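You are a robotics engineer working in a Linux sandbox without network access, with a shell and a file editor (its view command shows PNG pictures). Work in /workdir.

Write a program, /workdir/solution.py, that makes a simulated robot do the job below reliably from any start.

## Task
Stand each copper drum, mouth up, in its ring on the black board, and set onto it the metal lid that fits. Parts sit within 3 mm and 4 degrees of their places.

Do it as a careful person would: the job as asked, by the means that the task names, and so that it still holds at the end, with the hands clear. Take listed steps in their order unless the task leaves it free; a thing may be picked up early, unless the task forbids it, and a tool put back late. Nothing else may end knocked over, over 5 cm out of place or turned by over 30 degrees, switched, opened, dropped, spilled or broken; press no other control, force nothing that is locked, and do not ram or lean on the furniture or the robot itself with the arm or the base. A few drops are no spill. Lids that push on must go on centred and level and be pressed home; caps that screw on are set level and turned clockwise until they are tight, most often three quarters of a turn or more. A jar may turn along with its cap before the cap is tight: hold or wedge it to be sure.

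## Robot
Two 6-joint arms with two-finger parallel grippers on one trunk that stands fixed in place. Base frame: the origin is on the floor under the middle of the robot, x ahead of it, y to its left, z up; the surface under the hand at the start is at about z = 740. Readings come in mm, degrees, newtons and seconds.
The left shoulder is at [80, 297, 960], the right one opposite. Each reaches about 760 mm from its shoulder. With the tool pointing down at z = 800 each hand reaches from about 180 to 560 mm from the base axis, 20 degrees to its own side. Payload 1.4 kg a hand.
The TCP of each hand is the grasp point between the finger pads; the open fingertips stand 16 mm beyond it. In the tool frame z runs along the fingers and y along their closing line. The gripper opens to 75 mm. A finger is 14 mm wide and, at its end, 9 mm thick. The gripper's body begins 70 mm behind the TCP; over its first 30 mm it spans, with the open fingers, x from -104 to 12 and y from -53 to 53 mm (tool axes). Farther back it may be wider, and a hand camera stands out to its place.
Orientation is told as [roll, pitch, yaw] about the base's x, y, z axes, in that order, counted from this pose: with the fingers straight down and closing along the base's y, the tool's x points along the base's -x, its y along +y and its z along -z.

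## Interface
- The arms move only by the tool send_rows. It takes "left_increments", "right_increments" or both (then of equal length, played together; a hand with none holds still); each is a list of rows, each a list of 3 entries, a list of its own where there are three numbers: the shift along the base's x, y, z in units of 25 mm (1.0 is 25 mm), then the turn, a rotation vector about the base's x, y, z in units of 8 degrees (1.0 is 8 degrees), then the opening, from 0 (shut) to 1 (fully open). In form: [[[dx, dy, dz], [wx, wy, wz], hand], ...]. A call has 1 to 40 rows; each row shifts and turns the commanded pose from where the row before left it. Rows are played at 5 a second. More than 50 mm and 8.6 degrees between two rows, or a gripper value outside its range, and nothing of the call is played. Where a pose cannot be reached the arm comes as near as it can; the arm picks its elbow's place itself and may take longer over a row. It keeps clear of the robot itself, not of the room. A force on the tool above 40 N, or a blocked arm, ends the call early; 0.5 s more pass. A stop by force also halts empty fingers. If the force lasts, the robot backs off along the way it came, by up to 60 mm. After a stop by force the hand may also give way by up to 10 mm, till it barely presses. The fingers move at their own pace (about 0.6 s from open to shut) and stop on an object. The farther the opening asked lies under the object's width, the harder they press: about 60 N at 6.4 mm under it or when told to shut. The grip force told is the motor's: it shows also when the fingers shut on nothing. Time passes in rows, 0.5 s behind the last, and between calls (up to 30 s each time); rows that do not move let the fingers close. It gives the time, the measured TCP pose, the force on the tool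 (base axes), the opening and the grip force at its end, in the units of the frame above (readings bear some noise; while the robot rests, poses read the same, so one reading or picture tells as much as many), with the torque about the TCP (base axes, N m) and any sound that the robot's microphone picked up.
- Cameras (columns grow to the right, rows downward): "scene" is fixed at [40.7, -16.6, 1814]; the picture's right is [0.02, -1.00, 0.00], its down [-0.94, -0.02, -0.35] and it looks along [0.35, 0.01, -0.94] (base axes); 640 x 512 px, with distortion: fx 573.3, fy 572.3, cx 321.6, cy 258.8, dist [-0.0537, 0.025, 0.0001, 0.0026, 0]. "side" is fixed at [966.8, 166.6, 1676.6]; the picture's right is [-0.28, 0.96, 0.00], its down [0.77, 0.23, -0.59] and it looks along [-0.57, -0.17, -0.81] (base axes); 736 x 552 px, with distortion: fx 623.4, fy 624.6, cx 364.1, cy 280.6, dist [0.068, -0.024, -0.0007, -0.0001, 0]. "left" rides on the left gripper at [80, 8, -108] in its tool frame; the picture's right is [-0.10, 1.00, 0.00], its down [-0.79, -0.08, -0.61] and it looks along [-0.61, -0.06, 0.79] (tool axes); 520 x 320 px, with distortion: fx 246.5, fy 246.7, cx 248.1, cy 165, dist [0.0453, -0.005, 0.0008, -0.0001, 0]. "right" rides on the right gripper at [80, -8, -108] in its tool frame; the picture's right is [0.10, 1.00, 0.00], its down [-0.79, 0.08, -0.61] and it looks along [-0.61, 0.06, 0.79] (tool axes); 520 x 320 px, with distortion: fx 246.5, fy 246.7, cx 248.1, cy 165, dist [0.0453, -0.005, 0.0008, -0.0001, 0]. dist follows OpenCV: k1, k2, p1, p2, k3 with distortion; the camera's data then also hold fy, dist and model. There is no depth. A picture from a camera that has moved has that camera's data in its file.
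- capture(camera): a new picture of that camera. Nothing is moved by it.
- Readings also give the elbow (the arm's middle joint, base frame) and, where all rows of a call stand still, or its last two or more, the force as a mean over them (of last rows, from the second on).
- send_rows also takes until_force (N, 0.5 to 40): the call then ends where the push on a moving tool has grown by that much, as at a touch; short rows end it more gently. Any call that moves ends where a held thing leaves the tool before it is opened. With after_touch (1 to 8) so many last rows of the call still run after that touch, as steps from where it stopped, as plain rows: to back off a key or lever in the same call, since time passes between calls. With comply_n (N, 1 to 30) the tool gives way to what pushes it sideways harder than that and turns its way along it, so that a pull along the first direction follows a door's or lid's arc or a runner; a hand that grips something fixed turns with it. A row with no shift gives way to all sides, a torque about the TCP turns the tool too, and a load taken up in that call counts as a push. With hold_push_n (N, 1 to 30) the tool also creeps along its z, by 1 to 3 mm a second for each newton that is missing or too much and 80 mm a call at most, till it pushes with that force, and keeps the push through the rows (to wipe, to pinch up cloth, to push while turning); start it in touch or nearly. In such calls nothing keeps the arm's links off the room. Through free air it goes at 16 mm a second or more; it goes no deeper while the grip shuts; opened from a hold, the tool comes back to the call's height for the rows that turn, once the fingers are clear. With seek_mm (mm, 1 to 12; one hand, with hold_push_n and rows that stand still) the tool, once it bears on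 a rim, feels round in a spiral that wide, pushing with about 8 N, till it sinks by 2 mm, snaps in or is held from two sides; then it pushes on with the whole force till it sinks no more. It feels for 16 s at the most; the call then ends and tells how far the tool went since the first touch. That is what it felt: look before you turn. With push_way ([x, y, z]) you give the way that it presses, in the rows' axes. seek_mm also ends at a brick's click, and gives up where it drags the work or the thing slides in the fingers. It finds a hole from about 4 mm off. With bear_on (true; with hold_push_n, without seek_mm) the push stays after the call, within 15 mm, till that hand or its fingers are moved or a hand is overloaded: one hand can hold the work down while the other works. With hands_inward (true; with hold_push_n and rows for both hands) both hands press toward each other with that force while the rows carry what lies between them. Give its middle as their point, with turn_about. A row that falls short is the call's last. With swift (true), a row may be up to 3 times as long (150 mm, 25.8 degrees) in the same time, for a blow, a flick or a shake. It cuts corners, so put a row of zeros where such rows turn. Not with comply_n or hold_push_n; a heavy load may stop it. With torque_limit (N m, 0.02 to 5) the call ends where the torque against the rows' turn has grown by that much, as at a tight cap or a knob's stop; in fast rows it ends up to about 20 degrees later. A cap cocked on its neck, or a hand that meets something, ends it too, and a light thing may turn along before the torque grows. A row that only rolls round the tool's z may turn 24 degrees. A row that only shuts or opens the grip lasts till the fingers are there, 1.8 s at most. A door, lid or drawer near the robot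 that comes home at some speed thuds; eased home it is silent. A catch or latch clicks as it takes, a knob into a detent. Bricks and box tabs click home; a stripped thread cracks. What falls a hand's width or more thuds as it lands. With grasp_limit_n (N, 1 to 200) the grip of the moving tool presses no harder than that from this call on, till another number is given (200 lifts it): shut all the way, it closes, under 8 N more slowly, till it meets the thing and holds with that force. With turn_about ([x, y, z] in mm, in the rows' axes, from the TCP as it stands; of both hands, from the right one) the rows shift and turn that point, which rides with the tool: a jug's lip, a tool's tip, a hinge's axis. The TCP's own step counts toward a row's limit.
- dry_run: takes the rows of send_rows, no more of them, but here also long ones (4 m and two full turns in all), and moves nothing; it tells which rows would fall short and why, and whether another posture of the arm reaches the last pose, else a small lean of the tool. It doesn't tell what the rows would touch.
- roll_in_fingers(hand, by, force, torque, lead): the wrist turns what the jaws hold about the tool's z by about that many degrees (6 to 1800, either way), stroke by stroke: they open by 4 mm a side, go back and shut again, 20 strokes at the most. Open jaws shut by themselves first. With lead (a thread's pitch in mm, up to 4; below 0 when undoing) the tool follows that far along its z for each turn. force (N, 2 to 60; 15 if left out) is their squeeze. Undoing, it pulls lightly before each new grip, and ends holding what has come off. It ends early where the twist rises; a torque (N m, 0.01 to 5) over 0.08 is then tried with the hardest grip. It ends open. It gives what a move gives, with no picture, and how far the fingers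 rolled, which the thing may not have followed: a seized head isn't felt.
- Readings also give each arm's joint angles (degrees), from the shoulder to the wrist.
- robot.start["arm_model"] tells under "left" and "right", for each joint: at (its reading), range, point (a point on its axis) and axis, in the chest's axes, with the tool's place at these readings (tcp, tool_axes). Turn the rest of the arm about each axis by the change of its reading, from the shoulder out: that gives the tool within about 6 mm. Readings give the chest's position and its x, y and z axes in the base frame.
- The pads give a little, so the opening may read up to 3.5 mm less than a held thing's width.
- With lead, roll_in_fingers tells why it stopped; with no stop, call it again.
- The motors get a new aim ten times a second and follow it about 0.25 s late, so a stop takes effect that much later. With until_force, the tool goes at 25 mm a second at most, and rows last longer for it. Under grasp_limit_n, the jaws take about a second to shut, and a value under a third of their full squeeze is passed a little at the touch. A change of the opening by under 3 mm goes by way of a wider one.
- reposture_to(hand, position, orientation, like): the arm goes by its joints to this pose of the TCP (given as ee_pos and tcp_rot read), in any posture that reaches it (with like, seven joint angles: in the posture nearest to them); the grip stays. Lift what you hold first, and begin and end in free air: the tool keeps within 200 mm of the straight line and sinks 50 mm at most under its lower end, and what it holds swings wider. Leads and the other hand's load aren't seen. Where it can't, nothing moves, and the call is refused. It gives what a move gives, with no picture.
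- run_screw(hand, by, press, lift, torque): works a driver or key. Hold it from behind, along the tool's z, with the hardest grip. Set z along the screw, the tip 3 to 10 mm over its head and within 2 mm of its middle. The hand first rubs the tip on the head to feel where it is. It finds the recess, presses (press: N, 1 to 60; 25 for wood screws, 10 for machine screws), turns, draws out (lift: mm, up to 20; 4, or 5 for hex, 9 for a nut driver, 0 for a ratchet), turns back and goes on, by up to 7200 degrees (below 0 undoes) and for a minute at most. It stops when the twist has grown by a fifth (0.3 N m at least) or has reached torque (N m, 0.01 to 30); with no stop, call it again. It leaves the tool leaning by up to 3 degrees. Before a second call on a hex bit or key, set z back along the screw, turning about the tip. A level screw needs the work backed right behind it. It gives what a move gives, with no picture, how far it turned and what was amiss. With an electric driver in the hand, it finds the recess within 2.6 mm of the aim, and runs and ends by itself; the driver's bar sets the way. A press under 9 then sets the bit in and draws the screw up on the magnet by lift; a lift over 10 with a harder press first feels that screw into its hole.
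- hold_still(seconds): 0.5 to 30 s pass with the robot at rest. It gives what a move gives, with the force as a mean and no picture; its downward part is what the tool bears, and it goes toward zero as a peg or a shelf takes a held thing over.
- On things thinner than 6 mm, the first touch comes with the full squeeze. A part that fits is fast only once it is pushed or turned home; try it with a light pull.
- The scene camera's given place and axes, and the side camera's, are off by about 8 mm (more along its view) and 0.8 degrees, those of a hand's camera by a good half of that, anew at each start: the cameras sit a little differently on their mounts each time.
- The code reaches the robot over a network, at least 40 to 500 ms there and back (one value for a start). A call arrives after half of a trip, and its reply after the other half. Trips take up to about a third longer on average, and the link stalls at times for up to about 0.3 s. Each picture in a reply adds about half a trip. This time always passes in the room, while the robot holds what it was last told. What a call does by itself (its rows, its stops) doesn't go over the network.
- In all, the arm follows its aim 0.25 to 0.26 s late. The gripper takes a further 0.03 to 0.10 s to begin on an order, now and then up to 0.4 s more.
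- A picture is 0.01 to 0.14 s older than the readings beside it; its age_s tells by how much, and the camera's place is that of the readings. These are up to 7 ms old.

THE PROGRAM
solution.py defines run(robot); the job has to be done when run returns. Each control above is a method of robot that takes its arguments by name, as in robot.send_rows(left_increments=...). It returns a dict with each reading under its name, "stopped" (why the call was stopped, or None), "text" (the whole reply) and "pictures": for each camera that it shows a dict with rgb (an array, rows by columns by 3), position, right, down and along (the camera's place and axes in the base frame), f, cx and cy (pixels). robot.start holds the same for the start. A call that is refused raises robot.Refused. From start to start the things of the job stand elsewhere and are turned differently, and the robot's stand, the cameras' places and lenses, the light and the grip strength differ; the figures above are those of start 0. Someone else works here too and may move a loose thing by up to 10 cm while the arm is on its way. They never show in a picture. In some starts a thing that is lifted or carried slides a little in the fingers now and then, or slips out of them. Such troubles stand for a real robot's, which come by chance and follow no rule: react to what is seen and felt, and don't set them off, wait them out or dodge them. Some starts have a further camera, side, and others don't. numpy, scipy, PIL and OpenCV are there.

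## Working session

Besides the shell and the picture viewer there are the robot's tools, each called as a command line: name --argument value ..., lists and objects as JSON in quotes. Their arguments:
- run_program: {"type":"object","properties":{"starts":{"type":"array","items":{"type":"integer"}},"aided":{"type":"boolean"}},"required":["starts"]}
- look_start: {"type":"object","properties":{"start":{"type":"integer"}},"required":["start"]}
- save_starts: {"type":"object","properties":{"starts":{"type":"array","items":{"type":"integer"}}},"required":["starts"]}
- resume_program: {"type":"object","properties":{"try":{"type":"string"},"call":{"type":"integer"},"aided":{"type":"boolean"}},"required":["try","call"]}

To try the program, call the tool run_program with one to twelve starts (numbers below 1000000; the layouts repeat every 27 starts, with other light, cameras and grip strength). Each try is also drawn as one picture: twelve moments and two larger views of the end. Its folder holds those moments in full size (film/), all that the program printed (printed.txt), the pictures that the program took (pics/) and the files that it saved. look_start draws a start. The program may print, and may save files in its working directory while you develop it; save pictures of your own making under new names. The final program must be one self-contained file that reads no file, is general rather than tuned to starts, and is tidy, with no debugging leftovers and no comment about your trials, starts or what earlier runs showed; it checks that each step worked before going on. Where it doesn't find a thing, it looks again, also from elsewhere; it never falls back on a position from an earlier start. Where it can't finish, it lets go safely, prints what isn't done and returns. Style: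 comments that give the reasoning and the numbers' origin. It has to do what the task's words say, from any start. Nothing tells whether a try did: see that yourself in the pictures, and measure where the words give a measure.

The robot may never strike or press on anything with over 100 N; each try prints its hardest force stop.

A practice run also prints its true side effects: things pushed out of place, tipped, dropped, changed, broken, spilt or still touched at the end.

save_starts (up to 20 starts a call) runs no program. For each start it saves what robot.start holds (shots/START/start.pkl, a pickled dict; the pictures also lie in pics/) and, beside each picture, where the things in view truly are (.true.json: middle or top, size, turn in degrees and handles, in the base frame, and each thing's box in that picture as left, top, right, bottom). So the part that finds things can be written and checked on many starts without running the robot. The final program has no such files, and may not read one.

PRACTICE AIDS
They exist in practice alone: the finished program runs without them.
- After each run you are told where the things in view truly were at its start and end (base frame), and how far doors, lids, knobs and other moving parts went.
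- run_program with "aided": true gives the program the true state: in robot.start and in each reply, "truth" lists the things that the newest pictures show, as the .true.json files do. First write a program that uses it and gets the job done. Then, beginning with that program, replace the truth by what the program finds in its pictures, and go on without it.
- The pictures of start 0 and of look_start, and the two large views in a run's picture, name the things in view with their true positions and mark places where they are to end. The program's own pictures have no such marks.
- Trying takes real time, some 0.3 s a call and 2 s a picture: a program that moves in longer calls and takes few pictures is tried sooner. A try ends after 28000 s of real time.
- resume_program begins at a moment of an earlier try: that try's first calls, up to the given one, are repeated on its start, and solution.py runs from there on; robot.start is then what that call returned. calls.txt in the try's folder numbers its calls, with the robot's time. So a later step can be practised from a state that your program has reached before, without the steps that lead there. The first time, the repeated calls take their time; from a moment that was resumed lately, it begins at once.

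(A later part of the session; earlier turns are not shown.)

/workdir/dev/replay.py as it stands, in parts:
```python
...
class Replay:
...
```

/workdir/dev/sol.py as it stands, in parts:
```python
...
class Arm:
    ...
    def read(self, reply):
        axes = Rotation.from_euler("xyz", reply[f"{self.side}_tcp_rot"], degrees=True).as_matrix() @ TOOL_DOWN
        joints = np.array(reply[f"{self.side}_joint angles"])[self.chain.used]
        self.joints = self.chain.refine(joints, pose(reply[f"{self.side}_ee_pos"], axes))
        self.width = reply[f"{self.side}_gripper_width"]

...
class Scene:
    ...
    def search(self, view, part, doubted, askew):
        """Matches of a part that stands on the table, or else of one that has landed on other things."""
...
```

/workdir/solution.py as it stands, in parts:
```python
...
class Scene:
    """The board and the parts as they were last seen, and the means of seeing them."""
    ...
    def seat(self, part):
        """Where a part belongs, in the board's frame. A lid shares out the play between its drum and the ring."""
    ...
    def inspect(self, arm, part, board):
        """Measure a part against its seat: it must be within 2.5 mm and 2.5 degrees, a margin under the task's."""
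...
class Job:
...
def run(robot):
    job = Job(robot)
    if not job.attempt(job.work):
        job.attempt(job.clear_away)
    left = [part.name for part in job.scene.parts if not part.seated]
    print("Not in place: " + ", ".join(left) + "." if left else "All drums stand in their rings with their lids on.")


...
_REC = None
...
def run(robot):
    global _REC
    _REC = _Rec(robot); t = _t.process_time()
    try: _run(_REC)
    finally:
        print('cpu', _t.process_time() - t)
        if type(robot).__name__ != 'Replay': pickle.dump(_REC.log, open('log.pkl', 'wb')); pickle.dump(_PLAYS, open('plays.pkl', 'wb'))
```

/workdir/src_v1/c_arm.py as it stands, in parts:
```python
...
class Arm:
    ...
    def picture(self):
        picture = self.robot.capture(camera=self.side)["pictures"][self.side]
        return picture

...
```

```bash
cd /workdir && cat dev/calm.py; cat dev/replay.py; cat dev/ov.py; ls runs/011_start8 runs/011_start8/pics | head -30
```

```text
"""Joint fit of edge families' radius and height over many hand pictures.  calm.py NAME RUN..."""
import sys; sys.path.insert(0, '/workdir/dev')
from sol import *
import ov
np.set_printoptions(suppress=True, linewidth=200, precision=2)
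def families(e):
    key = [(round(r, 2), round(p[2], 2), c, s, *(np.round(o, 1) if r > 1e3 else ())) for r, p, c, s, o in zip(e.radius, e.point, e.channel, e.sign, e.outward)]
    names = list(dict.fromkeys(key)); return names, np.array([names.index(k) for k in key])
def calibrate(name, runs, e, fixed, rounds=4, minscore=0.55):
    F = [f for r in runs for f in ov.fits(r) if f['name'] == name and f['score'] > minscore and ('left' in f['file'] or 'right' in f['file'])]
    if len(F) > 60: F = [F[i] for i in np.linspace(0, len(F) - 1, 60).astype(int)]
    V = [ov.view_of(f) for f in F]; P = [f['pose'] for f in F]
    names, fam = families(e); n = len(names); par = np.zeros((n, 2))
    prior = np.full((n, 2), 1 / 3.0 ** 2)
    for i, j in fixed: prior[i, j] = 1e4
    def model(): 
        m = e[np.arange(len(fam))]; m.point = e.point + par[fam, :1] * e.outward + par[fam, 1:] * UP; return m
    for it, reach in enumerate((4, 3, 2, 2, 2)[:rounds + 1]):
        H = np.diag(prior.ravel()); g = prior.ravel() * par.ravel(); keep = []; stats = np.zeros((n, 4)); m = model()
        for f, v, p in zip(F, V, P):
            sh = v.showing(m, p, [Tube(*t) for t in f['tubes']]); s = m[sh]
            found, normal, clear = v.trace(s, p, reach)
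            res = lambda pts, fr: ((v.project(carry_points(fr, pts)) - found) * normal).sum(-1)
            r0 = res(s.point, p); Jp = ((res(s.point, nudged(p, 0.01 * np.eye(6))) - r0) / 0.01).T
            Jm = np.zeros((len(r0), n, 2))
            Jm[np.arange(len(r0)), fam[sh], 0] = (res(s.point + .01 * s.outward, p) - r0) / .01
            Jm[np.arange(len(r0)), fam[sh], 1] = (res(s.point + .01 * UP, p) - r0) / .01
            Jm = Jm.reshape(len(r0), -1); w = clear / (1 + (r0 / (0.3 * reach)) ** 2)
            pull = 1 / np.array([20, 20, 20, 3, 3, 1.]) ** 2
            A = (Jp.T * w) @ Jp + np.diag(pull); B = (Jp.T * w) @ Jm; b = (Jp.T * w) @ r0 + pull * difference(p, f['pose'])
            H += (Jm.T * w) @ Jm - B.T @ np.linalg.solve(A, B); g += (Jm.T * w) @ r0 - B.T @ np.linalg.solve(A, b); keep.append((A, B, b))
            np.add.at(stats, fam[sh], np.c_[np.ones(len(r0)), clear, clear & (np.abs(r0) < .9), clear * np.minimum(r0 ** 2, 1)])
        d = -np.linalg.solve(H, g); par += d.reshape(n, 2)
        P = [nudged(p, -np.linalg.solve(A, b + B @ d)) for p, (A, B, b) in zip(P, keep)]
    sd = np.sqrt(np.diag(np.linalg.inv(H))).reshape(n, 2)
    print(name, len(F), 'views')
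    for k, q, s, t in zip(names, par, sd, stats):
        print(f'   r {k[0] + q[0] if k[0] < 1e3 else q[0]:6.2f} ({q[0]:+.2f}±{s[0]:.2f})  z {k[1] + q[1]:6.2f} ({q[1]:+.2f}±{s[1]:.2f}) ch {k[2]} sg {k[3]:2d} n {t[0] / len(F):.0f} clear {t[1] / (t[0] + 1e-9):.2f} hit {t[2] / (t[0] + 1e-9):.2f} rms {np.sqrt(t[3] / (t[1] + 1e-9)):.2f}', *[float(x) for x in k[4:]])
    return F, V, P, model()
if __name__ == '__main__':
    what, runs = sys.argv[1], sys.argv[2:]
    if what == 'board': calibrate('board', runs, board_edges(), [(1, 0), (1, 1)])
    for s in range(3):
        if what == 'lid': calibrate(f'{SIZES[s]} lid', runs, lid_edges(s) + (circle(12.5, 19.0, BRIGHT, -1, count=30, rise=20.0, least=5.0) if len(np.unique(lid_edges(s).radius)) < 3 else lid_edges(s)[:0]), [(0, 0), (0, 1)])
        if what == 'drum': calibrate(f'{SIZES[s]} drum', runs, drum_edges(s), [(0, 0), (0, 1)])
"""python3 dev/replay.py RUN [solution-file] : replays the logged replies; every View.fit result is kept in FITS."""
import sys, pickle, glob, os, numpy as np, cv2, re
class Done(BaseException): pass
class Replay:
    class Refused(Exception): pass
    def __init__(s, run):
        s.log = pickle.load(open(run + '/log.pkl', 'rb')); s.i = 0
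        s.files = [f for f in sorted(glob.glob(run + '/pics/*.png'), key=lambda f: int(os.path.basename(f).split('_')[0])) if not os.path.basename(f).startswith('000')]
        s.p = 0; s.start = s.log[0][2]
        for c, p in s.start['pictures'].items(): p['rgb'] = cv2.imread(f'{run}/pics/000_{c}.png')[..., ::-1]
    def __getattr__(s, k):
        def f(**kw):
            s.i += 1
            if s.i >= len(s.log) or s.log[s.i][0] != k: raise Done(f'call {s.i}: {k}')
            o = dict(s.log[s.i][2]); o['pictures'] = {c: dict(p) for c, p in o['pictures'].items()}
            for c, p in o['pictures'].items():
                assert s.files[s.p].endswith(c + '.png'), (s.files[s.p], c)
                p['rgb'] = cv2.imread(s.files[s.p])[..., ::-1]; p['file'] = s.files[s.p]; s.p += 1
            return o
        return f
def harvest(run, quiet=True):
    """Re-run the run's own solution; returns its module dict and a list of fits (picture, placement, tint, free, edges, pose, tubes, match, caller)."""
    import runpy, io, contextlib, inspect
    g = {'__name__': 'sol_replay'}; import types
    mod = types.ModuleType('sol_replay'); sys.modules['sol_replay'] = mod
    exec(compile(open(run + '/solution.py').read(), 'solution.py', 'exec'), mod.__dict__)
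    V = mod.View; fits = []; init, fit = V.__init__, V.fit
    def i2(self, picture, *a, **k): init(self, picture, *a, **k); self.picture = picture
    def f2(self, edges, start, expected, slack, tubes=(), *a, **k):
        m = fit(self, edges, start, expected, slack, tubes, *a, **k)
        st = [f.function for f in inspect.stack(0)[1:7]]
        part = next((f.frame.f_locals['part'] for f in inspect.stack(0)[1:7] if 'part' in f.frame.f_locals), None)
        fits.append(dict(file=self.picture.get('file'), cam={k: v for k, v in self.picture.items() if k != 'rgb'}, placement=self.placement, tint=self.tint, free=np.packbits(self.free), pose=m.pose, start=start, score=m.score, share=m.share, count=m.count,
                         tubes=[(t.frame, t.inner, t.outer, t.foot, t.top) for t in tubes], stack=st, name=part.name if part is not None and edges is part.edges else 'board', call=mod._REC.n))
        return m
    V.__init__, V.fit = i2, f2
    with contextlib.redirect_stdout(io.StringIO() if quiet else sys.stdout):
        try: mod.run(Replay(run))
        except Done as e: print('done', e, file=sys.stderr)
        except Exception as e: print('exc', repr(e), file=sys.stderr)
    best = {}
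    for f in fits:
        k = (f['file'], f['name'])
        if k not in best or f['score'] > best[k]['score']: best[k] = f
    out = list(best.values()); pickle.dump(out, open(run + '/fits.pkl', 'wb'))
    return out
if __name__ == '__main__':
    for r in sys.argv[1:]: print(r, len(harvest(r)))
import sys, pickle, os; sys.path.insert(0, '/workdir/dev')
from sol import *
import replay
def fits(run):
    return pickle.load(open(run + '/fits.pkl', 'rb')) if os.path.exists(run + '/fits.pkl') else replay.harvest(run)
def view_of(f):
    rgb = cv2.imread(f['file'])[..., ::-1]; v = View({**f['cam'], 'rgb': rgb}, f['placement'], f['tint'])
    v.free = np.unpackbits(f['free'])[:rgb.shape[0] * rgb.shape[1]].reshape(rgb.shape[:2]); return v
def edges_of(f):
    if f['name'] == 'board': return board_edges()
    s, k = f['name'].split(); return Part(k, SIZES.index(s)).edges
def draw(f, frame=None, S=3, v=None, e=None):
    v = v or view_of(f); e = e or edges_of(f); frame = f['pose'] if frame is None else frame
    e = e[v.showing(e, frame, [Tube(*t) for t in f['tubes']])]
    img = cv2.resize(cv2.imread(f['file']), None, fx=S, fy=S, interpolation=cv2.INTER_CUBIC)
    P = v.project(carry_points(frame, e.point))
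    if not len(P): return img
    found, n, clear = v.trace(e, frame, 2); ok = clear & (np.abs(((P - found) * n).sum(1)) < .9)
    for p, o, c in zip(P, ok, clear):
        cv2.circle(img, tuple(np.rint((p + .5) * S * 4 - 2).astype(int)), 6, (0, 255, 0) if o else (0, 255, 255) if c else (0, 0, 255), -1, cv2.LINE_AA, 2)
    lo = np.maximum((P.min(0) - 22) * S, 0).astype(int); hi = ((P.max(0) + 22) * S).astype(int)
    img = img[lo[1]:hi[1], lo[0]:hi[0]].copy()
    cv2.putText(img, f"{f['call']} {f['name']} {f['score']:.2f}", (3, 14), 0, .5, (255, 255, 0), 1)
    return img
def sheet(imgs, path, cols=3, w=520, h=440):
    cells = []
    for im in imgs:
        k = min(w / im.shape[1], h / im.shape[0]); im = cv2.resize(im, None, fx=k, fy=k, interpolation=cv2.INTER_AREA)
        c = np.zeros((h, w, 3), np.uint8); c[:im.shape[0], :im.shape[1]] = im[:h, :w]; cells.append(c)
    while len(cells) % cols: cells.append(np.zeros((h, w, 3), np.uint8))
    cv2.imwrite(path, np.vstack([np.hstack(cells[i:i + cols]) for i in range(0, len(cells), cols)]))
if __name__ == '__main__':
    F = fits(sys.argv[1]); want = sys.argv[2:]
    sel = [f for w in want for f in F if f['call'] == int(w.split(':')[0]) and (':' not in w or w.split(':')[1] in f['name'])]
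    sheet([draw(f) for f in sel], '/tmp/m.png', cols=3 if len(sel) > 4 else 2, w=520 if len(sel) > 4 else 700, h=440 if len(sel) > 4 else 520)
runs/011_start8:
calls.txt
film
film.png
log.pkl
pics
plays.pkl
printed.txt
solution.py

runs/011_start8/pics:
000_left.json
000_left.png
000_right.json
000_right.png
000_scene.json
000_scene.png
000_side.json
000_side.png
002_left.json
002_left.png
005_right.json
005_right.png
014_scene.json
014_scene.png
015_side.json
015_side.png
018_left.json
018_left.png
020_left.json
```

```bash
cd /workdir && export OMP_NUM_THREADS=1 && (python3 dev/replay.py runs/011_start3 runs/011_start4 runs/010_start1 runs/011_start6 > /tmp/r1.txt 2>&1 &  python3 dev/replay.py runs/011_start8 runs/011_start7 runs/011_start2 runs/010_start5 > /tmp/r2.txt 2>&1; wait); cat /tmp/r1.txt /tmp/r2.txt
```

```text
runs/011_start3 203
runs/011_start4 185
runs/010_start1 170
runs/011_start6 142
runs/011_start8 259
runs/011_start7 199
runs/011_start2 230
runs/010_start5 165
```

```bash
cd /workdir && export OMP_NUM_THREADS=1 && python3 dev/ov.py runs/010_start1 189 203 && cp /tmp/m.png /tmp/m1.png && python3 dev/ov.py runs/011_start8 197 284 && cp /tmp/m.png /tmp/m2.png
```

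```text
(no output)
```

View /tmp/m1.png

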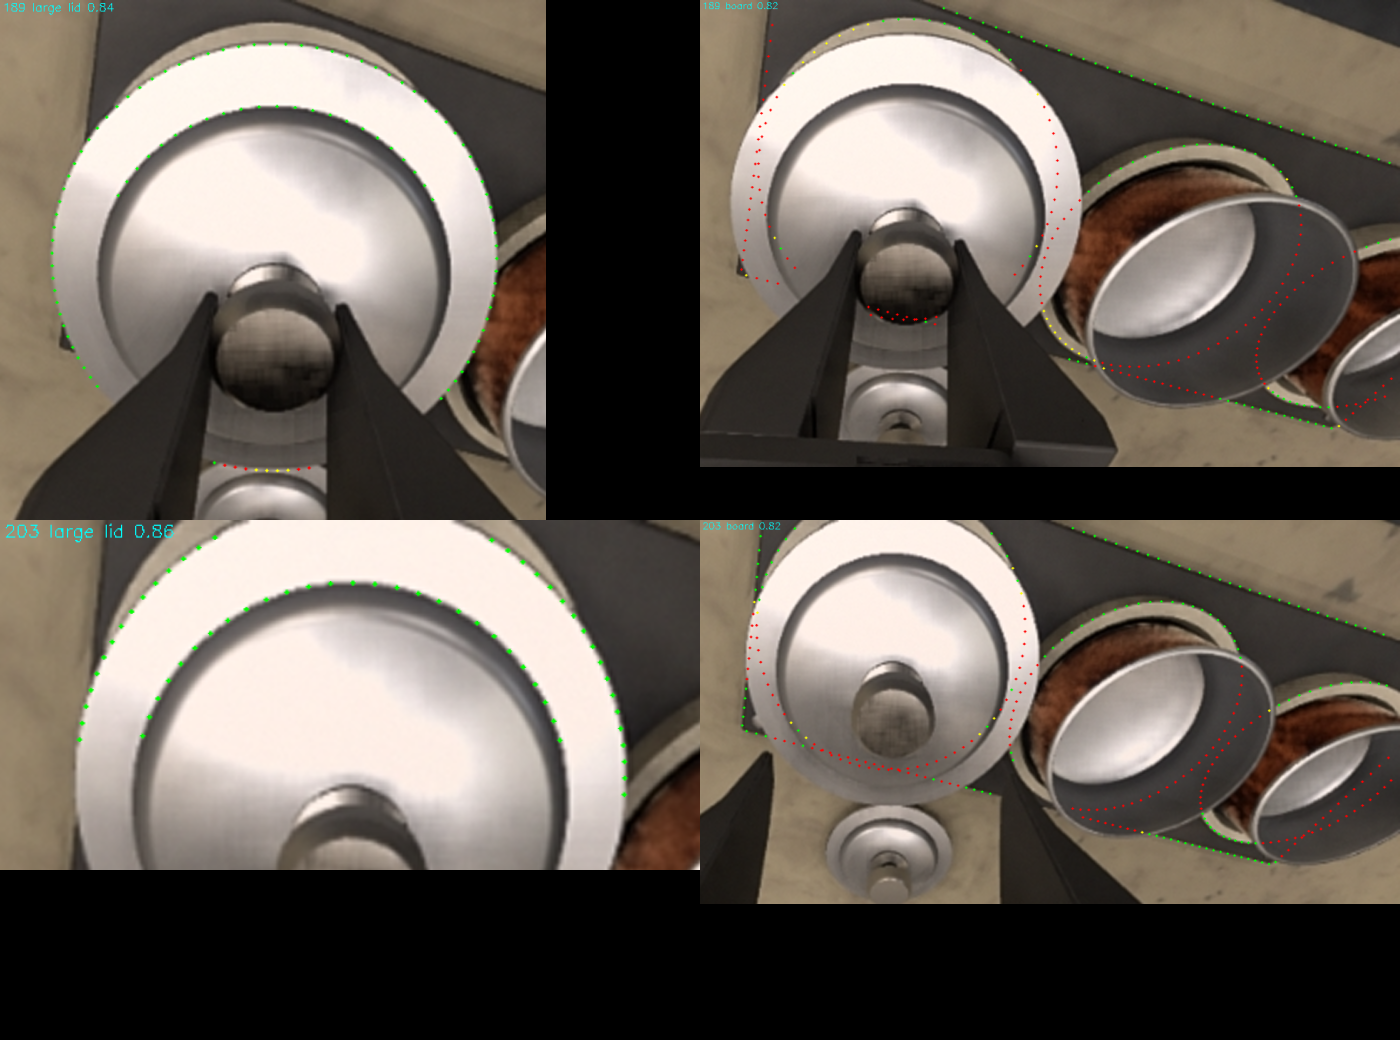

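View /tmp/m2.png

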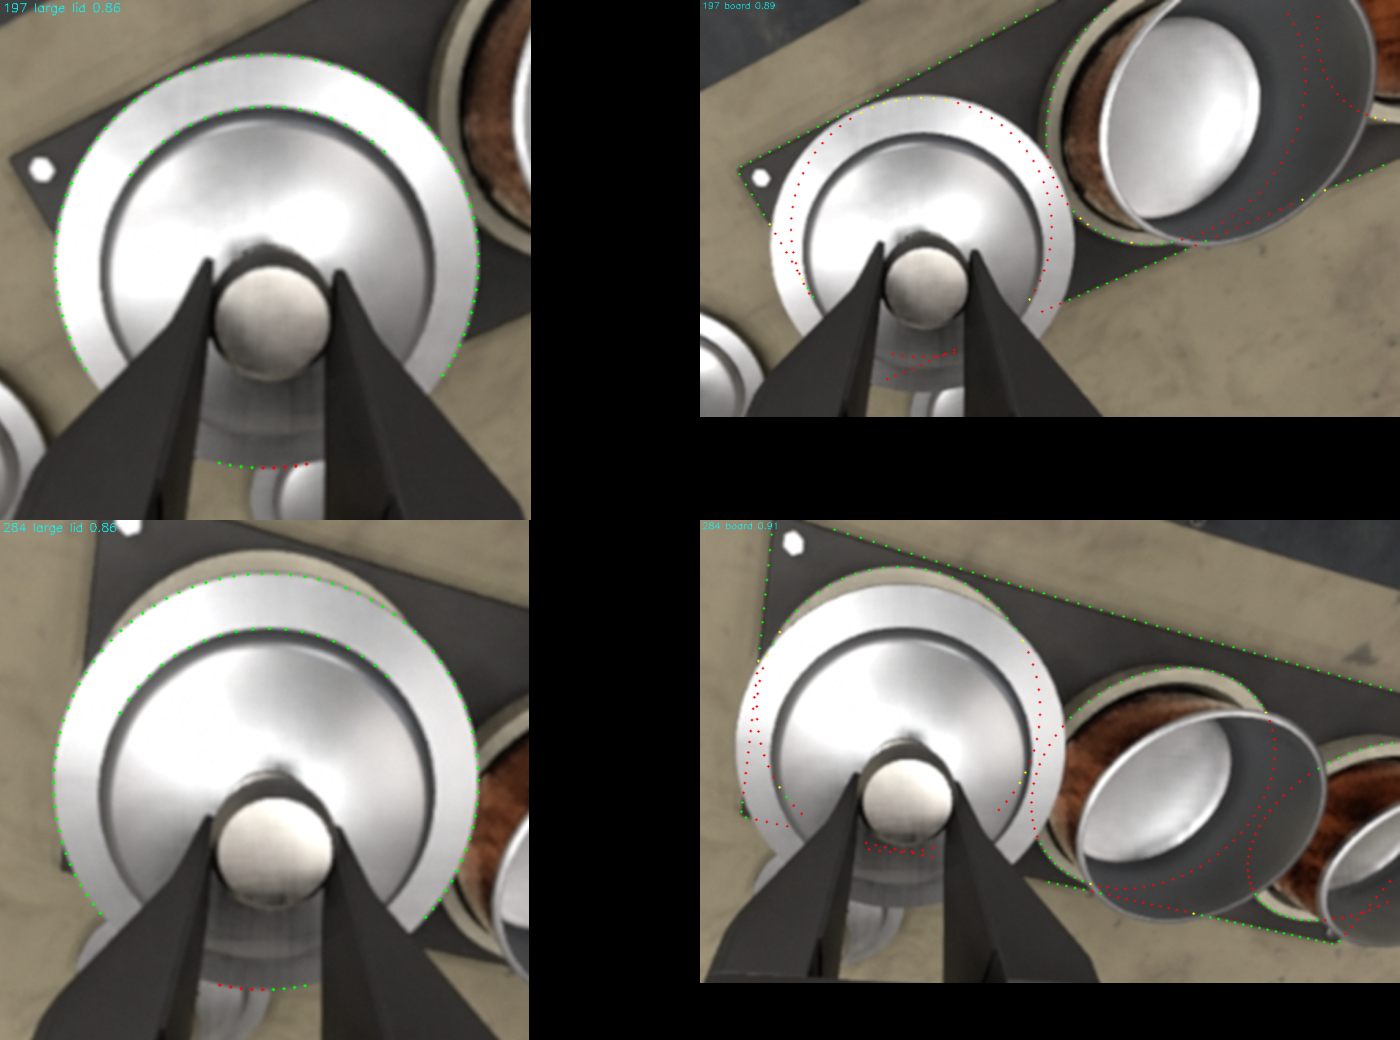

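```bash
cd /workdir && cat shots/0/*scene*.true.json shots/0/pics/*scene*.true.json 2>/dev/null | head -c 1800; echo; python3 - <<'E'
import re,glob,numpy as np,collections
for r in sorted(glob.glob('runs/01[01]_*')):
    L=open(r+'/printed.txt').read().split('\n'); out=collections.defaultdict(list); z=None; cur=None
    for l in L:
        m=re.search(r'PLAN (\w+ \w+) (\w+) \[\s*([-\d.]+)\s+([-\d.]+)\s+([-\d.]+)',l)
        if m: z=float(m[5])-740; cur=(m[1],m[2][0]); ok=abs(z)<.1; zs=[]; out[cur].append(zs) if ok else None
        m=re.search(r'  see (\w+ \w+) ([\d.]+) .*\[(.*)\]',l)
        if m and float(m[2])>.6:
            z+=float(m[3].split()[2]); zs.append(round(z,1))
    print(r); 
    for k,v in out.items(): print('   ',k,v)
E
```

```text
{"time_s": 0.0, "things": [{"name": "small sample drum", "centre": [364.0, 347.0, 766.0], "size": [93.0, 93.0, 52.0], "yaw": -102.0, "tilt": 0, "foot_top_z": [740.0, 792.0], "box": [107, 261, 160, 308]}, {"name": "small sample lid", "centre": [494.0, -105.0, 764.0], "size": [97.0, 97.0, 49.0], "yaw": -90.0, "tilt": 0, "foot_top_z": [740.0, 789.0], "handles": [[494.0, -105.0, 781.0]], "box": [346, 209, 394, 253]}, {"name": "medium sample drum", "centre": [527.0, 267.0, 770.0], "size": [107.0, 107.0, 60.0], "yaw": 7.0, "tilt": 0, "foot_top_z": [740.0, 800.0], "box": [155, 177, 212, 235]}, {"name": "medium sample lid", "centre": [439.0, -393.0, 764.0], "size": [111.0, 111.0, 49.0], "yaw": 138.0, "tilt": 0, "foot_top_z": [740.0, 789.0], "handles": [[439.0, -393.0, 781.0]], "box": [486, 233, 532, 285]}, {"name": "large sample drum", "centre": [505.0, 37.0, 774.0], "size": [123.0, 123.0, 68.0], "yaw": -90.0, "tilt": 0, "foot_top_z": [740.0, 808.0], "box": [267, 183, 330, 250]}, {"name": "large sample lid", "centre": [569.0, -285.0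, 764.0], "size": [127.0, 127.0, 49.0], "yaw": -172.0, "tilt": 0, "foot_top_z": [740.0, 789.0], "handles": [[569.0, -285.0, 781.0]], "box": [426, 172, 488, 227]}]}
runs/010_start1
    ('small drum', 'l') [[-5.0, -4.4, -3.6]]
    ('medium drum', 'l') [[-5.7, -5.5, -3.8, -3.2]]
    ('large drum', 'r') [[0.7, 1.4, 0.7]]
    ('large lid', 'r') [[0.9, 1.9, 1.0]]
    ('medium lid', 'r') [[1.6, 2.2, 2.0]]
    ('small lid', 'r') [[1.3, 1.6, 1.7]]
runs/010_start5
    ('small drum', 'l') [[-3.5, -3.2, -2.6]]
    ('medium drum', 'l') [[1.5, 0.8]]
    ('medium drum', 'r') [[3.2, 3.7, 3.8]]
    ('large drum', 'r') [[1.7, 2.0, 2.6]]
    ('large lid', 'r') [[5.1, 5.8, 5.5]]
    ('medium lid', 'r') [[5.8, 5.6, 6.2, 6.5]]
    ('small lid', 'r') [[3.1, 3.3, 2.9]]
runs/011_start2
    ('small drum', 'l') [[-4.0, -3.3, -2.8]]
    ('medium drum', 'l') [[], [], [-3.4, -2.5, -1.1], [-4.1, -2.9, -2.6]]
    ('medium drum', 'r') [[]]
    ('large drum', 'r') [[1.0, 0.8, 0.9]]
    ('large lid', 'r') [[2.7, 2.7, 2.6], [2.1, 2.9, 2.3]]
    ('medium lid', 'r') [[2.9, 2.9, 2.7], [2.7, 2.9, 2.7]]
    ('small lid', 'r') [[2.0, 2.6, 2.0]]
runs/011_start3
    ('small drum', 'l') [[-2.8, -2.3, -1.9]]
    ('medium drum', 'l') [[-1.3, -0.4, 0.0]]
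    ('large drum', 'l') [[-2.9, -2.2, -1.5, -1.0]]
    ('large lid', 'r') [[], [-2.8, -2.5, -3.0], [-1.9, -1.3, -1.2]]
    ('medium lid', 'r') [[-1.4, -0.1, -0.5]]
    ('small lid', 'r') [[-1.2, -0.9, 0.1]]
runs/011_start4
    ('small drum', 'l') [[-3.8, -3.3, -1.7]]
    ('medium drum', 'l') [[-3.0, -2.7, 0.0, -2.0, -2.6]]
    ('medium drum', 'r') [[4.1, 4.9, 5.3]]
    ('large drum', 'r') [[0.8, 1.0, 1.7]]
    ('large lid', 'r') [[2.9, 2.8, 2.5]]
    ('medium lid', 'r') [[2.4, 2.6, 2.7]]
    ('small lid', 'r') [[2.1, 2.3, 2.7]]
runs/011_start6
    ('small drum', 'r') [[-0.5, 0.0, 0.2]]
    ('medium drum', 'r') [[-0.5, -0.4, -0.3]]
    ('large drum', 'r') [[-0.4, 0.7, -0.1]]
    ('large lid', 'r') [[4.2, 4.4, 4.0]]
    ('medium lid', 'r') [[3.7, 3.9, 3.7]]
    ('small lid', 'r') [[2.2, 2.2, 2.1]]
runs/011_start7
    ('small drum', 'l') [[-4.2, -3.1, -2.5]]
    ('medium drum', 'l') [[], []]
    ('medium drum', 'r') [[3.2, 3.9, 4.5]]
    ('large drum', 'r') [[0.8, 0.9, 1.5]]
    ('large lid', 'r') [[3.6, 4.1, 4.1], [2.8, 2.9, 3.0]]
    ('medium lid', 'r') [[4.3, 4.5, 4.1]]
    ('small lid', 'r') [[1.9, 2.2, 2.3]]
runs/011_start8
    ('small drum', 'l') [[-2.2, -1.8, -0.9]]
    ('medium drum', 'l') [[-1.5, -1.5, -1.3]]
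    ('large drum', 'r') [[1.4, 1.7, 1.0]]
    ('large lid', 'r') [[3.1, 4.1, 3.4]]
    ('medium lid', 'r') [[1.2, 1.3, 1.3]]
    ('small lid', 'r') [[1.5, 1.6, 1.6]]
```

```bash
cd /workdir && awk '/PLAN large lid/{f=1} /PLAN medium lid/{f=0} f' runs/011_start4/printed.txt | sed -n '12,90p' | cut -c1-190
```

```text
[183 p 60]   shut 30.6
[184 p 60]       mv r [ 518.2 -493.6  814.3] len 30.0 err [-0.2 -0.4  0.4 -0.2  0.1  0. ] F [-0.9, 0.8, -4.2]
[185 p 61]   held 0.92 1.0 114 30.6 [ 0.1  1.   0.2  0.3 -0.  -0. ] tcp in part [ 0.9 -0.2 41.8]
[186 p 61]       mv r [ 518.2 -494.6  882.8] len 67.86 err [-0.6  1.4 -1.5  0.3  0.2 -0.1] F [0.0, -0.3, -4.0]
[187 p 61]       mv r [ 372.9 -336.1  883.8] len 213.67 err [-0.6  1.  -0.4  0.5 -0.3 -0.1] F [4.9, -1.9, -0.4]
[188 p 62]   held 0.88 0.96 114 30.6 [ 0.  -0.   0.   0.1 -0.   0. ] tcp in part [ 0.9 -0.1 41.8]
[188 p 62]   board 0.93 183 [-1.8  0.6 -1.6 -0.3 -0.   0. ]
[188 p 62]   OFFSET [ 1.2  0.5 33.6] 0.9 height 11.0
[189 p 62]       mv r [ 371.2 -334.7  861. ] len 22.6 err [-1.4 -1.1 -0.8  0.1 -0.1  0.1] F [1.5, -0.5, 0.2]
[190 p 62]       mv r [ 371.2 -334.7  861. ] len 1.97 err [ 2.6 -0.5  0.7 -0.3 -0.3  0.3] F [-4.6, 0.4, -1.7]
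[191 p 62]       mv r [ 371.2 -334.7  861. ] len 2.75 err [-0.7  1.1  0.8  0.4 -0.1 -0.3] F [4.6, 0.2, -1.6]
[192 p 62]       mv r [ 371.2 -334.7  861. ] len 1.51 err [-1.3 -1.1  0.3 -0.1  0.2 -0.1] F [-5.9, -0.1, -1.6]
[193 p 63]   held 0.9 0.98 114 30.6 [-0.1 -0.   0.   0.1  0.2 -0. ] tcp in part [ 0.8  0.  41.8]
[193 p 63]   board 0.94 148 [-2.2 -1.6 -1.8 -0.4  0.2 -0.2]
[193 p 63]   OFFSET [-0.6  0.9 11.4] 0.2 height 11.0
[194 p 63]       mv r [ 370.5 -336.6  861.1] len 1.06 err [-0.9 -0.1 -3.5 -0.1  0.1  0.1] F [2.9, 0.2, -0.7]
[195 p 63]       mv r [ 370.5 -336.6  861.1] len 3.63 err [-0.5  0.3 -1.1  0.2 -0.1 -0.2] F [-0.5, 0.5, -4.2]
[196 p 63]       mv r [ 370.5 -336.6  861.1] len 1.2 err [ 0.7  0.6  0.9  0.  -0.1  0. ] F [-5.0, 0.0, -1.8]
[197 p 63]       mv r [ 370.5 -336.6  861.1] len 1.28 err [ 1.8 -0.6  0.4 -0.  -0.4  0.1] F [0.5, 0.0, 0.2]
[198 p 64]   held 0.88 0.96 114 30.6 [ 0.1 -0.  -0.  -0.1 -0.   0. ] tcp in part [ 0.8 -0.  41.8]
[198 p 64]   board 0.94 142 [-2.1 -1.5 -1.8 -0.5  0.1 -0.1]
[198 p 64]   OFFSET [ 1.8 -0.7 11.5] 0.4 height 11.0
[199 p 64]       mv r [ 370.7 -336.3  861.3] len 1.73 err [-1.   0.3 -1.  -0.1  0.1  0.1] F [1.6, -1.2, -1.1]
[200 p 64]       mv r [ 370.7 -336.3  861.3] len 1.4 err [ 0.3 -0.1 -0.1  0.  -0.1 -0.2] F [-4.9, 0.9, -2.5]
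[201 p 65]   held 0.9 0.98 114 30.6 [-0.  -0.   0.   0.1 -0.  -0. ] tcp in part [ 0.8  0.  41.8]
[201 p 65]   board 0.94 144 [-2.3 -0.4 -1.5 -0.4  0.2 -0.1]
[201 p 65]   OFFSET [ 0.5 -0.7 11.2] 0.2 height 11.0
[202 p 65]       mv r [ 370.6 -335.5  846.1] len 15.35 err [ 2.  -0.5 10.2 -0.2 -0.7  0. ] F [2.0, -1.2, 6.5]
[203 p 66]   held 0.89 0.97 113 30.6 [ 1.7 -0.3  0.1 -0.4 -2.4  0. ] tcp in part [ 0.9 -0.  41.7]
[203 p 66]   board 0.94 142 [-1.9 -0.1 -2.  -0.5  0.1  0.1]
[203 p 66]   OFFSET [ 3.2 -1.4  6.7] 3.0 height -4.08
[204 p 66]       mv r [ 371.3 -335.1  860.8] len 4.54 err [ 1.4 -0.8  0.5 -0.1 -0.1 -0.2] F [-5.4, 0.3, -1.2]
[205 p 66]       mv r [ 371.3 -335.1  860.8] len 1.7 err [ 1.2 -0.4  0.8 -0.1 -0.2 -0.1] F [5.4, 0.3, -1.9]
[206 p 66]       mv r [ 371.3 -335.1  860.8] len 1.48 err [ 1.3  0.   0.3 -0.1 -0.2 -0.1] F [4.0, -0.5, -1.2]
[207 p 66]       mv r [ 371.3 -335.1  860.8] len 1.28 err [-0.2  0.1 -0.3  0.  -0.1  0. ] F [3.4, -1.5, -2.5]
[208 p 67]   held 0.9 0.98 113 30.6 [-0.  -0.  -0.   0.  -0.1  0. ] tcp in part [ 1.   0.  41.7]
[208 p 67]   board 0.94 151 [-3.4  0.7 -0.8 -0.4  0.3  0.1]
[208 p 67]   OFFSET [ 0.8 -0.3  9.8] 0.4 height 11.0
[209 p 67]       mv r [ 370.4 -334.5  846. ] len 14.67 err [ 2.8 -1.5 10.7 -0.3 -1.   0.1] F [0.2, -1.1, 5.3]
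[210 p 68]   held 0.89 0.97 111 30.6 [ 1.1 -0.1  0.  -0.3 -1.4  0. ] tcp in part [ 0.9 -0.1 41.7]
[210 p 68]   board 0.94 149 [-2.5 -0.3 -2.1 -0.5  0.2  0.2]
[210 p 68]   OFFSET [ 3.4 -0.8  7.2] 2.3 height -4.8
[211 p 68]       mv r [ 371.1 -335.2  860.9] len 4.23 err [-0.3 -0.2  0.8  0.2  0.   0.1] F [-4.8, -0.2, -2.7]
[212 p 68]       mv r [ 371.1 -335.2  860.9] len 0.87 err [ 0.6  0.  -0.7 -0.1 -0.1  0.2] F [-0.6, -1.1, -0.3]
[213 p 68]       mv r [ 371.1 -335.2  860.9] len 0.9 err [-0.  -0.8 -0.2 -0.1 -0.1 -0.2] F [2.6, -1.1, -1.6]
[214 p 69]   held 0.91 0.99 111 30.6 [-0.1 -0.   0.   0.1  0.  -0. ] tcp in part [ 0.9 -0.  41.7]
[214 p 69]   board 0.96 163 [-3.4 -0.5 -1.1 -0.4  0.3 -0. ]
[214 p 69]   OFFSET [ 1.1 -0.1 10.2] 0.2 height 11.0
[215 p 69]       mv r [ 370.  -335.7  845. ] len 15.73 err [ 2.5 -0.4 11.3 -0.1 -0.8 -0.1] F [1.3, -1.0, 7.0]
[216 p 70]   held 0.91 0.99 109 30.6 [ 1.6 -0.2  0.1 -0.3 -2.1  0. ] tcp in part [ 0.9 -0.  41.5]
[216 p 70]   board 0.97 157 [-2.  -0.3 -2.  -0.4  0.1  0. ]
[216 p 70]   OFFSET [ 3.3 -0.8  6.8] 2.7 height -5.52
[217 p 70]       mv r [ 371.2 -335.3  860.6] len 4.41 err [ 0.  -0.2  1.1 -0.1  0.  -0.2] F [-5.1, 0.5, -2.3]
[218 p 70]       mv r [ 371.2 -335.3  860.6] len 1.12 err [ 1.1 -1.   0.5 -0.  -0.3 -0.2] F [1.0, -0.3, 0.2]
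[219 p 70]       mv r [ 371.2 -335.3  860.6] len 1.54 err [ 1.  -0.7  0.3 -0.  -0.2 -0.1] F [-0.1, -0.5, -0.3]
[220 p 70]       mv r [ 371.2 -335.3  860.6] len 1.28 err [ 0.7 -0.3 -0.5 -0.  -0.1 -0. ] F [-0.3, 1.5, -0.5]
[221 p 71]   held 0.91 0.99 110 30.7 [ 0.  -0.  -0.  -0.  -0.2  0. ] tcp in part [ 1.  -0.  41.6]
[221 p 71]   board 0.95 172 [-4.1  0.5 -1.  -0.2  0.4  0.1]
[221 p 71]   OFFSET [ 2.6 -0.7 10.4] 0.6 height 11.0
[222 p 71]       mv r [ 369.9 -335.   861.2] len 2.33 err [-0.3 -0.1 -0.2 -0.1  0.1  0.1] F [-2.9, 0.0, -1.0]
[223 p 72]   held 0.9 0.98 110 30.7 [-0.1 -0.   0.  -0.   0.1 -0. ] tcp in part [ 1.  -0.  41.6]
[223 p 72]   board 0.94 187 [-4.1  1.  -0.8 -0.2  0.4  0.1]
[223 p 72]   OFFSET [-0.3 -0.4 11.2] 0.2 height 11.0
[224 p 72]       mv r [ 369.7 -334.6  843.5] len 17.83 err [ 1.9 -0.6  8.4 -0.2 -0.2  0.1] F [6.0, -0.8, 6.2]
[225 p 73]   held 0.91 0.99 109 30.7 [-0.1 -0.  -0.   0.2  0.3 -0. ] tcp in part [ 0.9  0.1 41.6]
[225 p 73]   board 0.94 172 [-2.4  0.8 -1.5 -0.2  0.1  0.1]
[225 p 73]   OFFSET [ 0.6 -0.4  2.6] 0.3 height -6.6
[226 p 73]       mv r [ 370.9 -334.7  842.6] len 9.56 err [ 0.9 -0.4  9.1  0.   0.3 -0. ] F [5.0, -0.8, 6.6]
[227 p 74]   held 0.92 1.0 109 30.7 [ 0.  -0.  -0.  -0.1 -0.2  0. ] tcp in part [ 1.   0.1 41.6]
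[227 p 74]   board 0.97 172 [-2.3  0.6 -1.6 -0.3  0.1  0.1]
[227 p 74]   OFFSET [ 0.6 -0.3  2.3] 0.1 height -6.96
[228 p 74]       mv r [ 371.2 -334.7  842.3] len 9.65 err [ 0.6 -0.1  9.4  0.   0.1 -0. ] F [4.7, -1.6, 6.5]
[229 p 75]   held 0.9 0.98 109 30.7 [-0.   0.   0.   0.  -0.1 -0. ] tcp in part [ 1.1  0.1 41.5]
[229 p 75]   board 0.97 172 [-2.1  1.  -1.7 -0.3  0.1  0.1]
[229 p 75]   OFFSET [ 0.6 -0.3  2.3] 0.1 height -7.32
[230 p 75]       mv r [ 371.4 -334.3  841.9] len 9.98 err [ 0.4 -0.8  9.6 -0.   0.  -0. ] F [1.7, -0.7, 6.1]
[231 p 76]   held 0.9 0.98 109 30.7 [ 0.  -0.  -0.  -0.1 -0.1  0. ] tcp in part [ 1.2  0.1 41.6]
[231 p 76]   board 0.96 172 [-2.2  0.7 -2.  -0.3  0.1  0.1]
[231 p 76]   OFFSET [ 0.6 -0.3  2.5] 0.2 height -7.68
```

```bash
cd /workdir && awk '/PLAN large lid/{f=1} /PLAN medium lid/{f=0} f' runs/010_start1/printed.txt | tail -42 | cut -c1-190
```

```text
[181 p 62]   board 0.87 281 [-3.2  1.1 -2.4  0.3 -0.1 -0. ]
[181 p 62]   OFFSET [-1.2 -1.1  3.9] 0.3 height -6.6
[182 p 62]       mv r [ 371.  -267.1  839.8] len 10.97 err [-1.4 -1.4 10.8 -0.3 -0.  -0.1] F [-0.8, 0.2, 5.6]
[183 p 63]   held 0.84 0.92 106 30.9 [ 0.   0.   0.   0.  -0.1  0. ] tcp in part [ 0.1 -0.  40.8]
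[183 p 63]   board 0.89 281 [-2.8  0.6 -2.5  0.3 -0.1 -0.1]
[183 p 63]   OFFSET [-1.2 -1.1  4. ] 0.3 height -6.96
[184 p 63]       mv r [ 371.2 -267.6  839.4] len 11.41 err [-1.5 -0.9 11.2 -0.2 -0.1  0. ] F [-1.7, -0.1, 5.0]
[185 p 64]   held 0.85 0.93 106 30.9 [ 0.   0.   0.   0.  -0.1  0. ] tcp in part [ 0.1 -0.  40.8]
[185 p 64]   board 0.88 281 [-2.9  0.4 -2.4  0.2 -0.1 -0.1]
[185 p 64]   OFFSET [-1.2 -1.   3.8] 0.3 height -7.32
[186 p 64]       mv r [ 371.2 -267.7  839.1] len 11.64 err [-1.1 -0.8 11.5 -0.2 -0.3  0. ] F [-1.2, 0.2, 6.3]
[187 p 65]   held 0.84 0.92 106 30.9 [-0.  -0.  -0.  -0.   0.2  0. ] tcp in part [ 0.  -0.  40.8]
[187 p 65]   board 0.87 281 [-2.7  0.5 -2.6  0.3 -0.1 -0.1]
[187 p 65]   OFFSET [-1.2 -1.1  3.9] 0.2 height -7.68
[188 p 65]       mv r [ 371.2 -267.6  838.5] len 12.07 err [-1.1 -0.6 11.9 -0.2 -0.1  0. ] F [-1.5, -0.4, 5.7]
[189 p 66]   held 0.84 0.92 106 30.9 [-0.  -0.  -0.   0.   0.1  0. ] tcp in part [-0.   0.  40.8]
[189 p 66]   board 0.88 281 [-2.7  0.9 -2.6  0.3 -0.1 -0. ]
[189 p 66]   OFFSET [-1.2 -1.1  3.9] 0.2 height -8.04
[190 p 66]       mv r [ 371.2 -267.3  838.1] len 12.39 err [-1.1 -1.  12.3 -0.2  0.  -0. ] F [-1.8, -0.6, 6.6]
A step did not work: the large lid does not go home.
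[191 p 66]       mv r [ 370.  -268.3  846.5] len 4.0 err [-0.9  0.1  4.6 -0.1  0.2  0.1] F [0.2, -1.0, 3.3]
[192 p 66]       mv r [ 370.  -268.3  842.5] len 8.68 err [-0.3 -0.5  8.3 -0.1  0.1  0. ] F [1.5, 0.2, 5.1]
[195 p 66]       mv r [ 374.3 -266.6  891. ] len 40.0 err [-3.1 -0.  -0.4 -0.1  0.5  0. ] F [-0.6, -0.2, -2.5]
[196 p 66]       mv r [ 371.2 -266.6  905. ] len 14.45 err [-0.3 -1.1  0.1  0.  -0.  -0. ] F [-1.0, 0.5, -1.7]
[197 p 66]       mv r [ 137.3 -537.9 1000. ] len 369.57 err [ 1.7  0.4 -0.6 -0.1  0.2  0.5] F [1.8, -4.1, 1.4]
[199 p 67]   confirm small lid 0.94 [-0.  -0.   0.8  0.1 -0.  -0. ]
[199 p 67]   confirm medium lid 0.94 [-0.   0.   1.2 -0.1 -0.  -0. ]
[199 p 67]   confirm small drum 0.71 [-0.6  0.8 -3.4  0.1  0.6  0. ]
[199 p 67]   confirm medium drum 0.8 [-1.5  0.5  0.6  0.7  0.9 -0. ]
[199 p 67]   confirm large drum 0.64 [-2.4  1.1 17.9 -1.3 -0.9 -0. ]
[200 p 68]   found large lid 0.88 [ 372.7 -268.4  803.7] 0.66
[200 p 68] PLAN large lid right [ 372.7 -268.4  803.7] [ 0.  0. 41.] lean 0 10.0 10.0 0.0 [ 374.3 -267.7  809. ] True
[201 p 68]       mv r [ 373.5 -267.5  905. ] len 370.06 err [-1.9 -0.6  1.8  0.1  0.1 -0.3] F [1.9, -0.4, 1.8]
[202 p 68]       mv r [ 373.5 -267.5  904.7] len 2.92 err [ 0.7 -0.4  0.7  0.   0.3 -0.2] F [-4.3, -0.6, -1.0]
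[203 p 69]   board 0.89 313 [-2.6 -1.1 -1.5 -0.2 -0.   0.2]
[203 p 69]   INSPECT large lid 0.86 [-1.7  0.2  0.4] 1.8 at [ 374.3 -267.7  809. ]
[204 p 69]       mv r [ 137.3 -537.9 1000. ] len 371.4 err [0.9 1.9 0.6 0.3 0.1 0.2] F [1.2, -1.9, -1.1]
[206 p 70]   confirm small lid 0.94 [-0.  -0.   1.   0.1 -0.1 -0. ]
[206 p 70]   confirm medium lid 0.94 [-0.  -0.   0.9 -0.1  0.  -0. ]
[206 p 70]   confirm large lid 0.94 [-0.3  0.3  2.1 -0.2 -0.1 -0. ]
[206 p 70]   confirm small drum 0.71 [-0.6  0.8 -3.4  0.1  0.6 -0. ]
[206 p 70]   confirm medium drum 0.82 [-1.5  0.5  0.1  0.7  0.8 -0. ]
```

```bash
cd /workdir && cat > dev/harv.py <<'E'
"""harv.py RUN... : replay, keep every see_board picture with the scene's state -> RUN/boards.pkl"""
import sys, pickle, types, io, contextlib, inspect, numpy as np
sys.path.insert(0, '/workdir/dev')
from replay import Replay, Done
def harvest(run):
    mod = types.ModuleType('sol_replay'); sys.modules['sol_replay'] = mod
    exec(compile(open(run + '/solution.py').read(), 'solution.py', 'exec'), mod.__dict__)
    V = mod.View; init = V.__init__; out = []; epoch = {}
    def i2(self, picture, *a, **k): init(self, picture, *a, **k); self.picture = picture
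    V.__init__ = i2
    sb = mod.Scene.see_board; pk = mod.Job.pick
    def p2(self, part, plan): epoch[part.name] = epoch.get(part.name, 0) + 1; return pk(self, part, plan)
    mod.Job.pick = p2
    def s2(self, view, around, part, part_pose):
        b = sb(self, view, around, part, part_pose)
        out.append(dict(file=view.picture['file'], cam={k: v for k, v in view.picture.items() if k != 'rgb'}, placement=view.placement, tint=view.tint, free=np.packbits(view.free),
                        board=b, scene_board=self.board, part=part.name, part_pose=part_pose, caller=inspect.stack(0)[1].function, call=mod._REC.n, seat=self.seat(part),
                        parts={p.name: (p.pose, p.seated, epoch.get(p.name, 0)) for p in self.parts}))
        return b
    mod.Scene.see_board = s2
    with contextlib.redirect_stdout(io.StringIO()):
        try: mod.run(Replay(run))
        except Done as e: print('done', e, file=sys.stderr)
    pickle.dump(out, open(run + '/boards.pkl', 'wb')); return out
for r in sys.argv[1:]: print(r, len(harvest(r)))
E
export OMP_NUM_THREADS=1; (python3 dev/harv.py runs/011_start3 runs/011_start4 runs/010_start1 runs/011_start6 > /tmp/r1.txt 2>&1 &  python3 dev/harv.py runs/011_start8 runs/011_start7 runs/011_start2 runs/010_start5 > /tmp/r2.txt 2>&1; wait); cat /tmp/r1.txt /tmp/r2.txt
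```

```text
runs/011_start3 57
runs/011_start4 47
runs/010_start1 46
runs/011_start6 36
runs/011_start8 71
runs/011_start7 42
runs/011_start2 52
runs/010_start5 41
```

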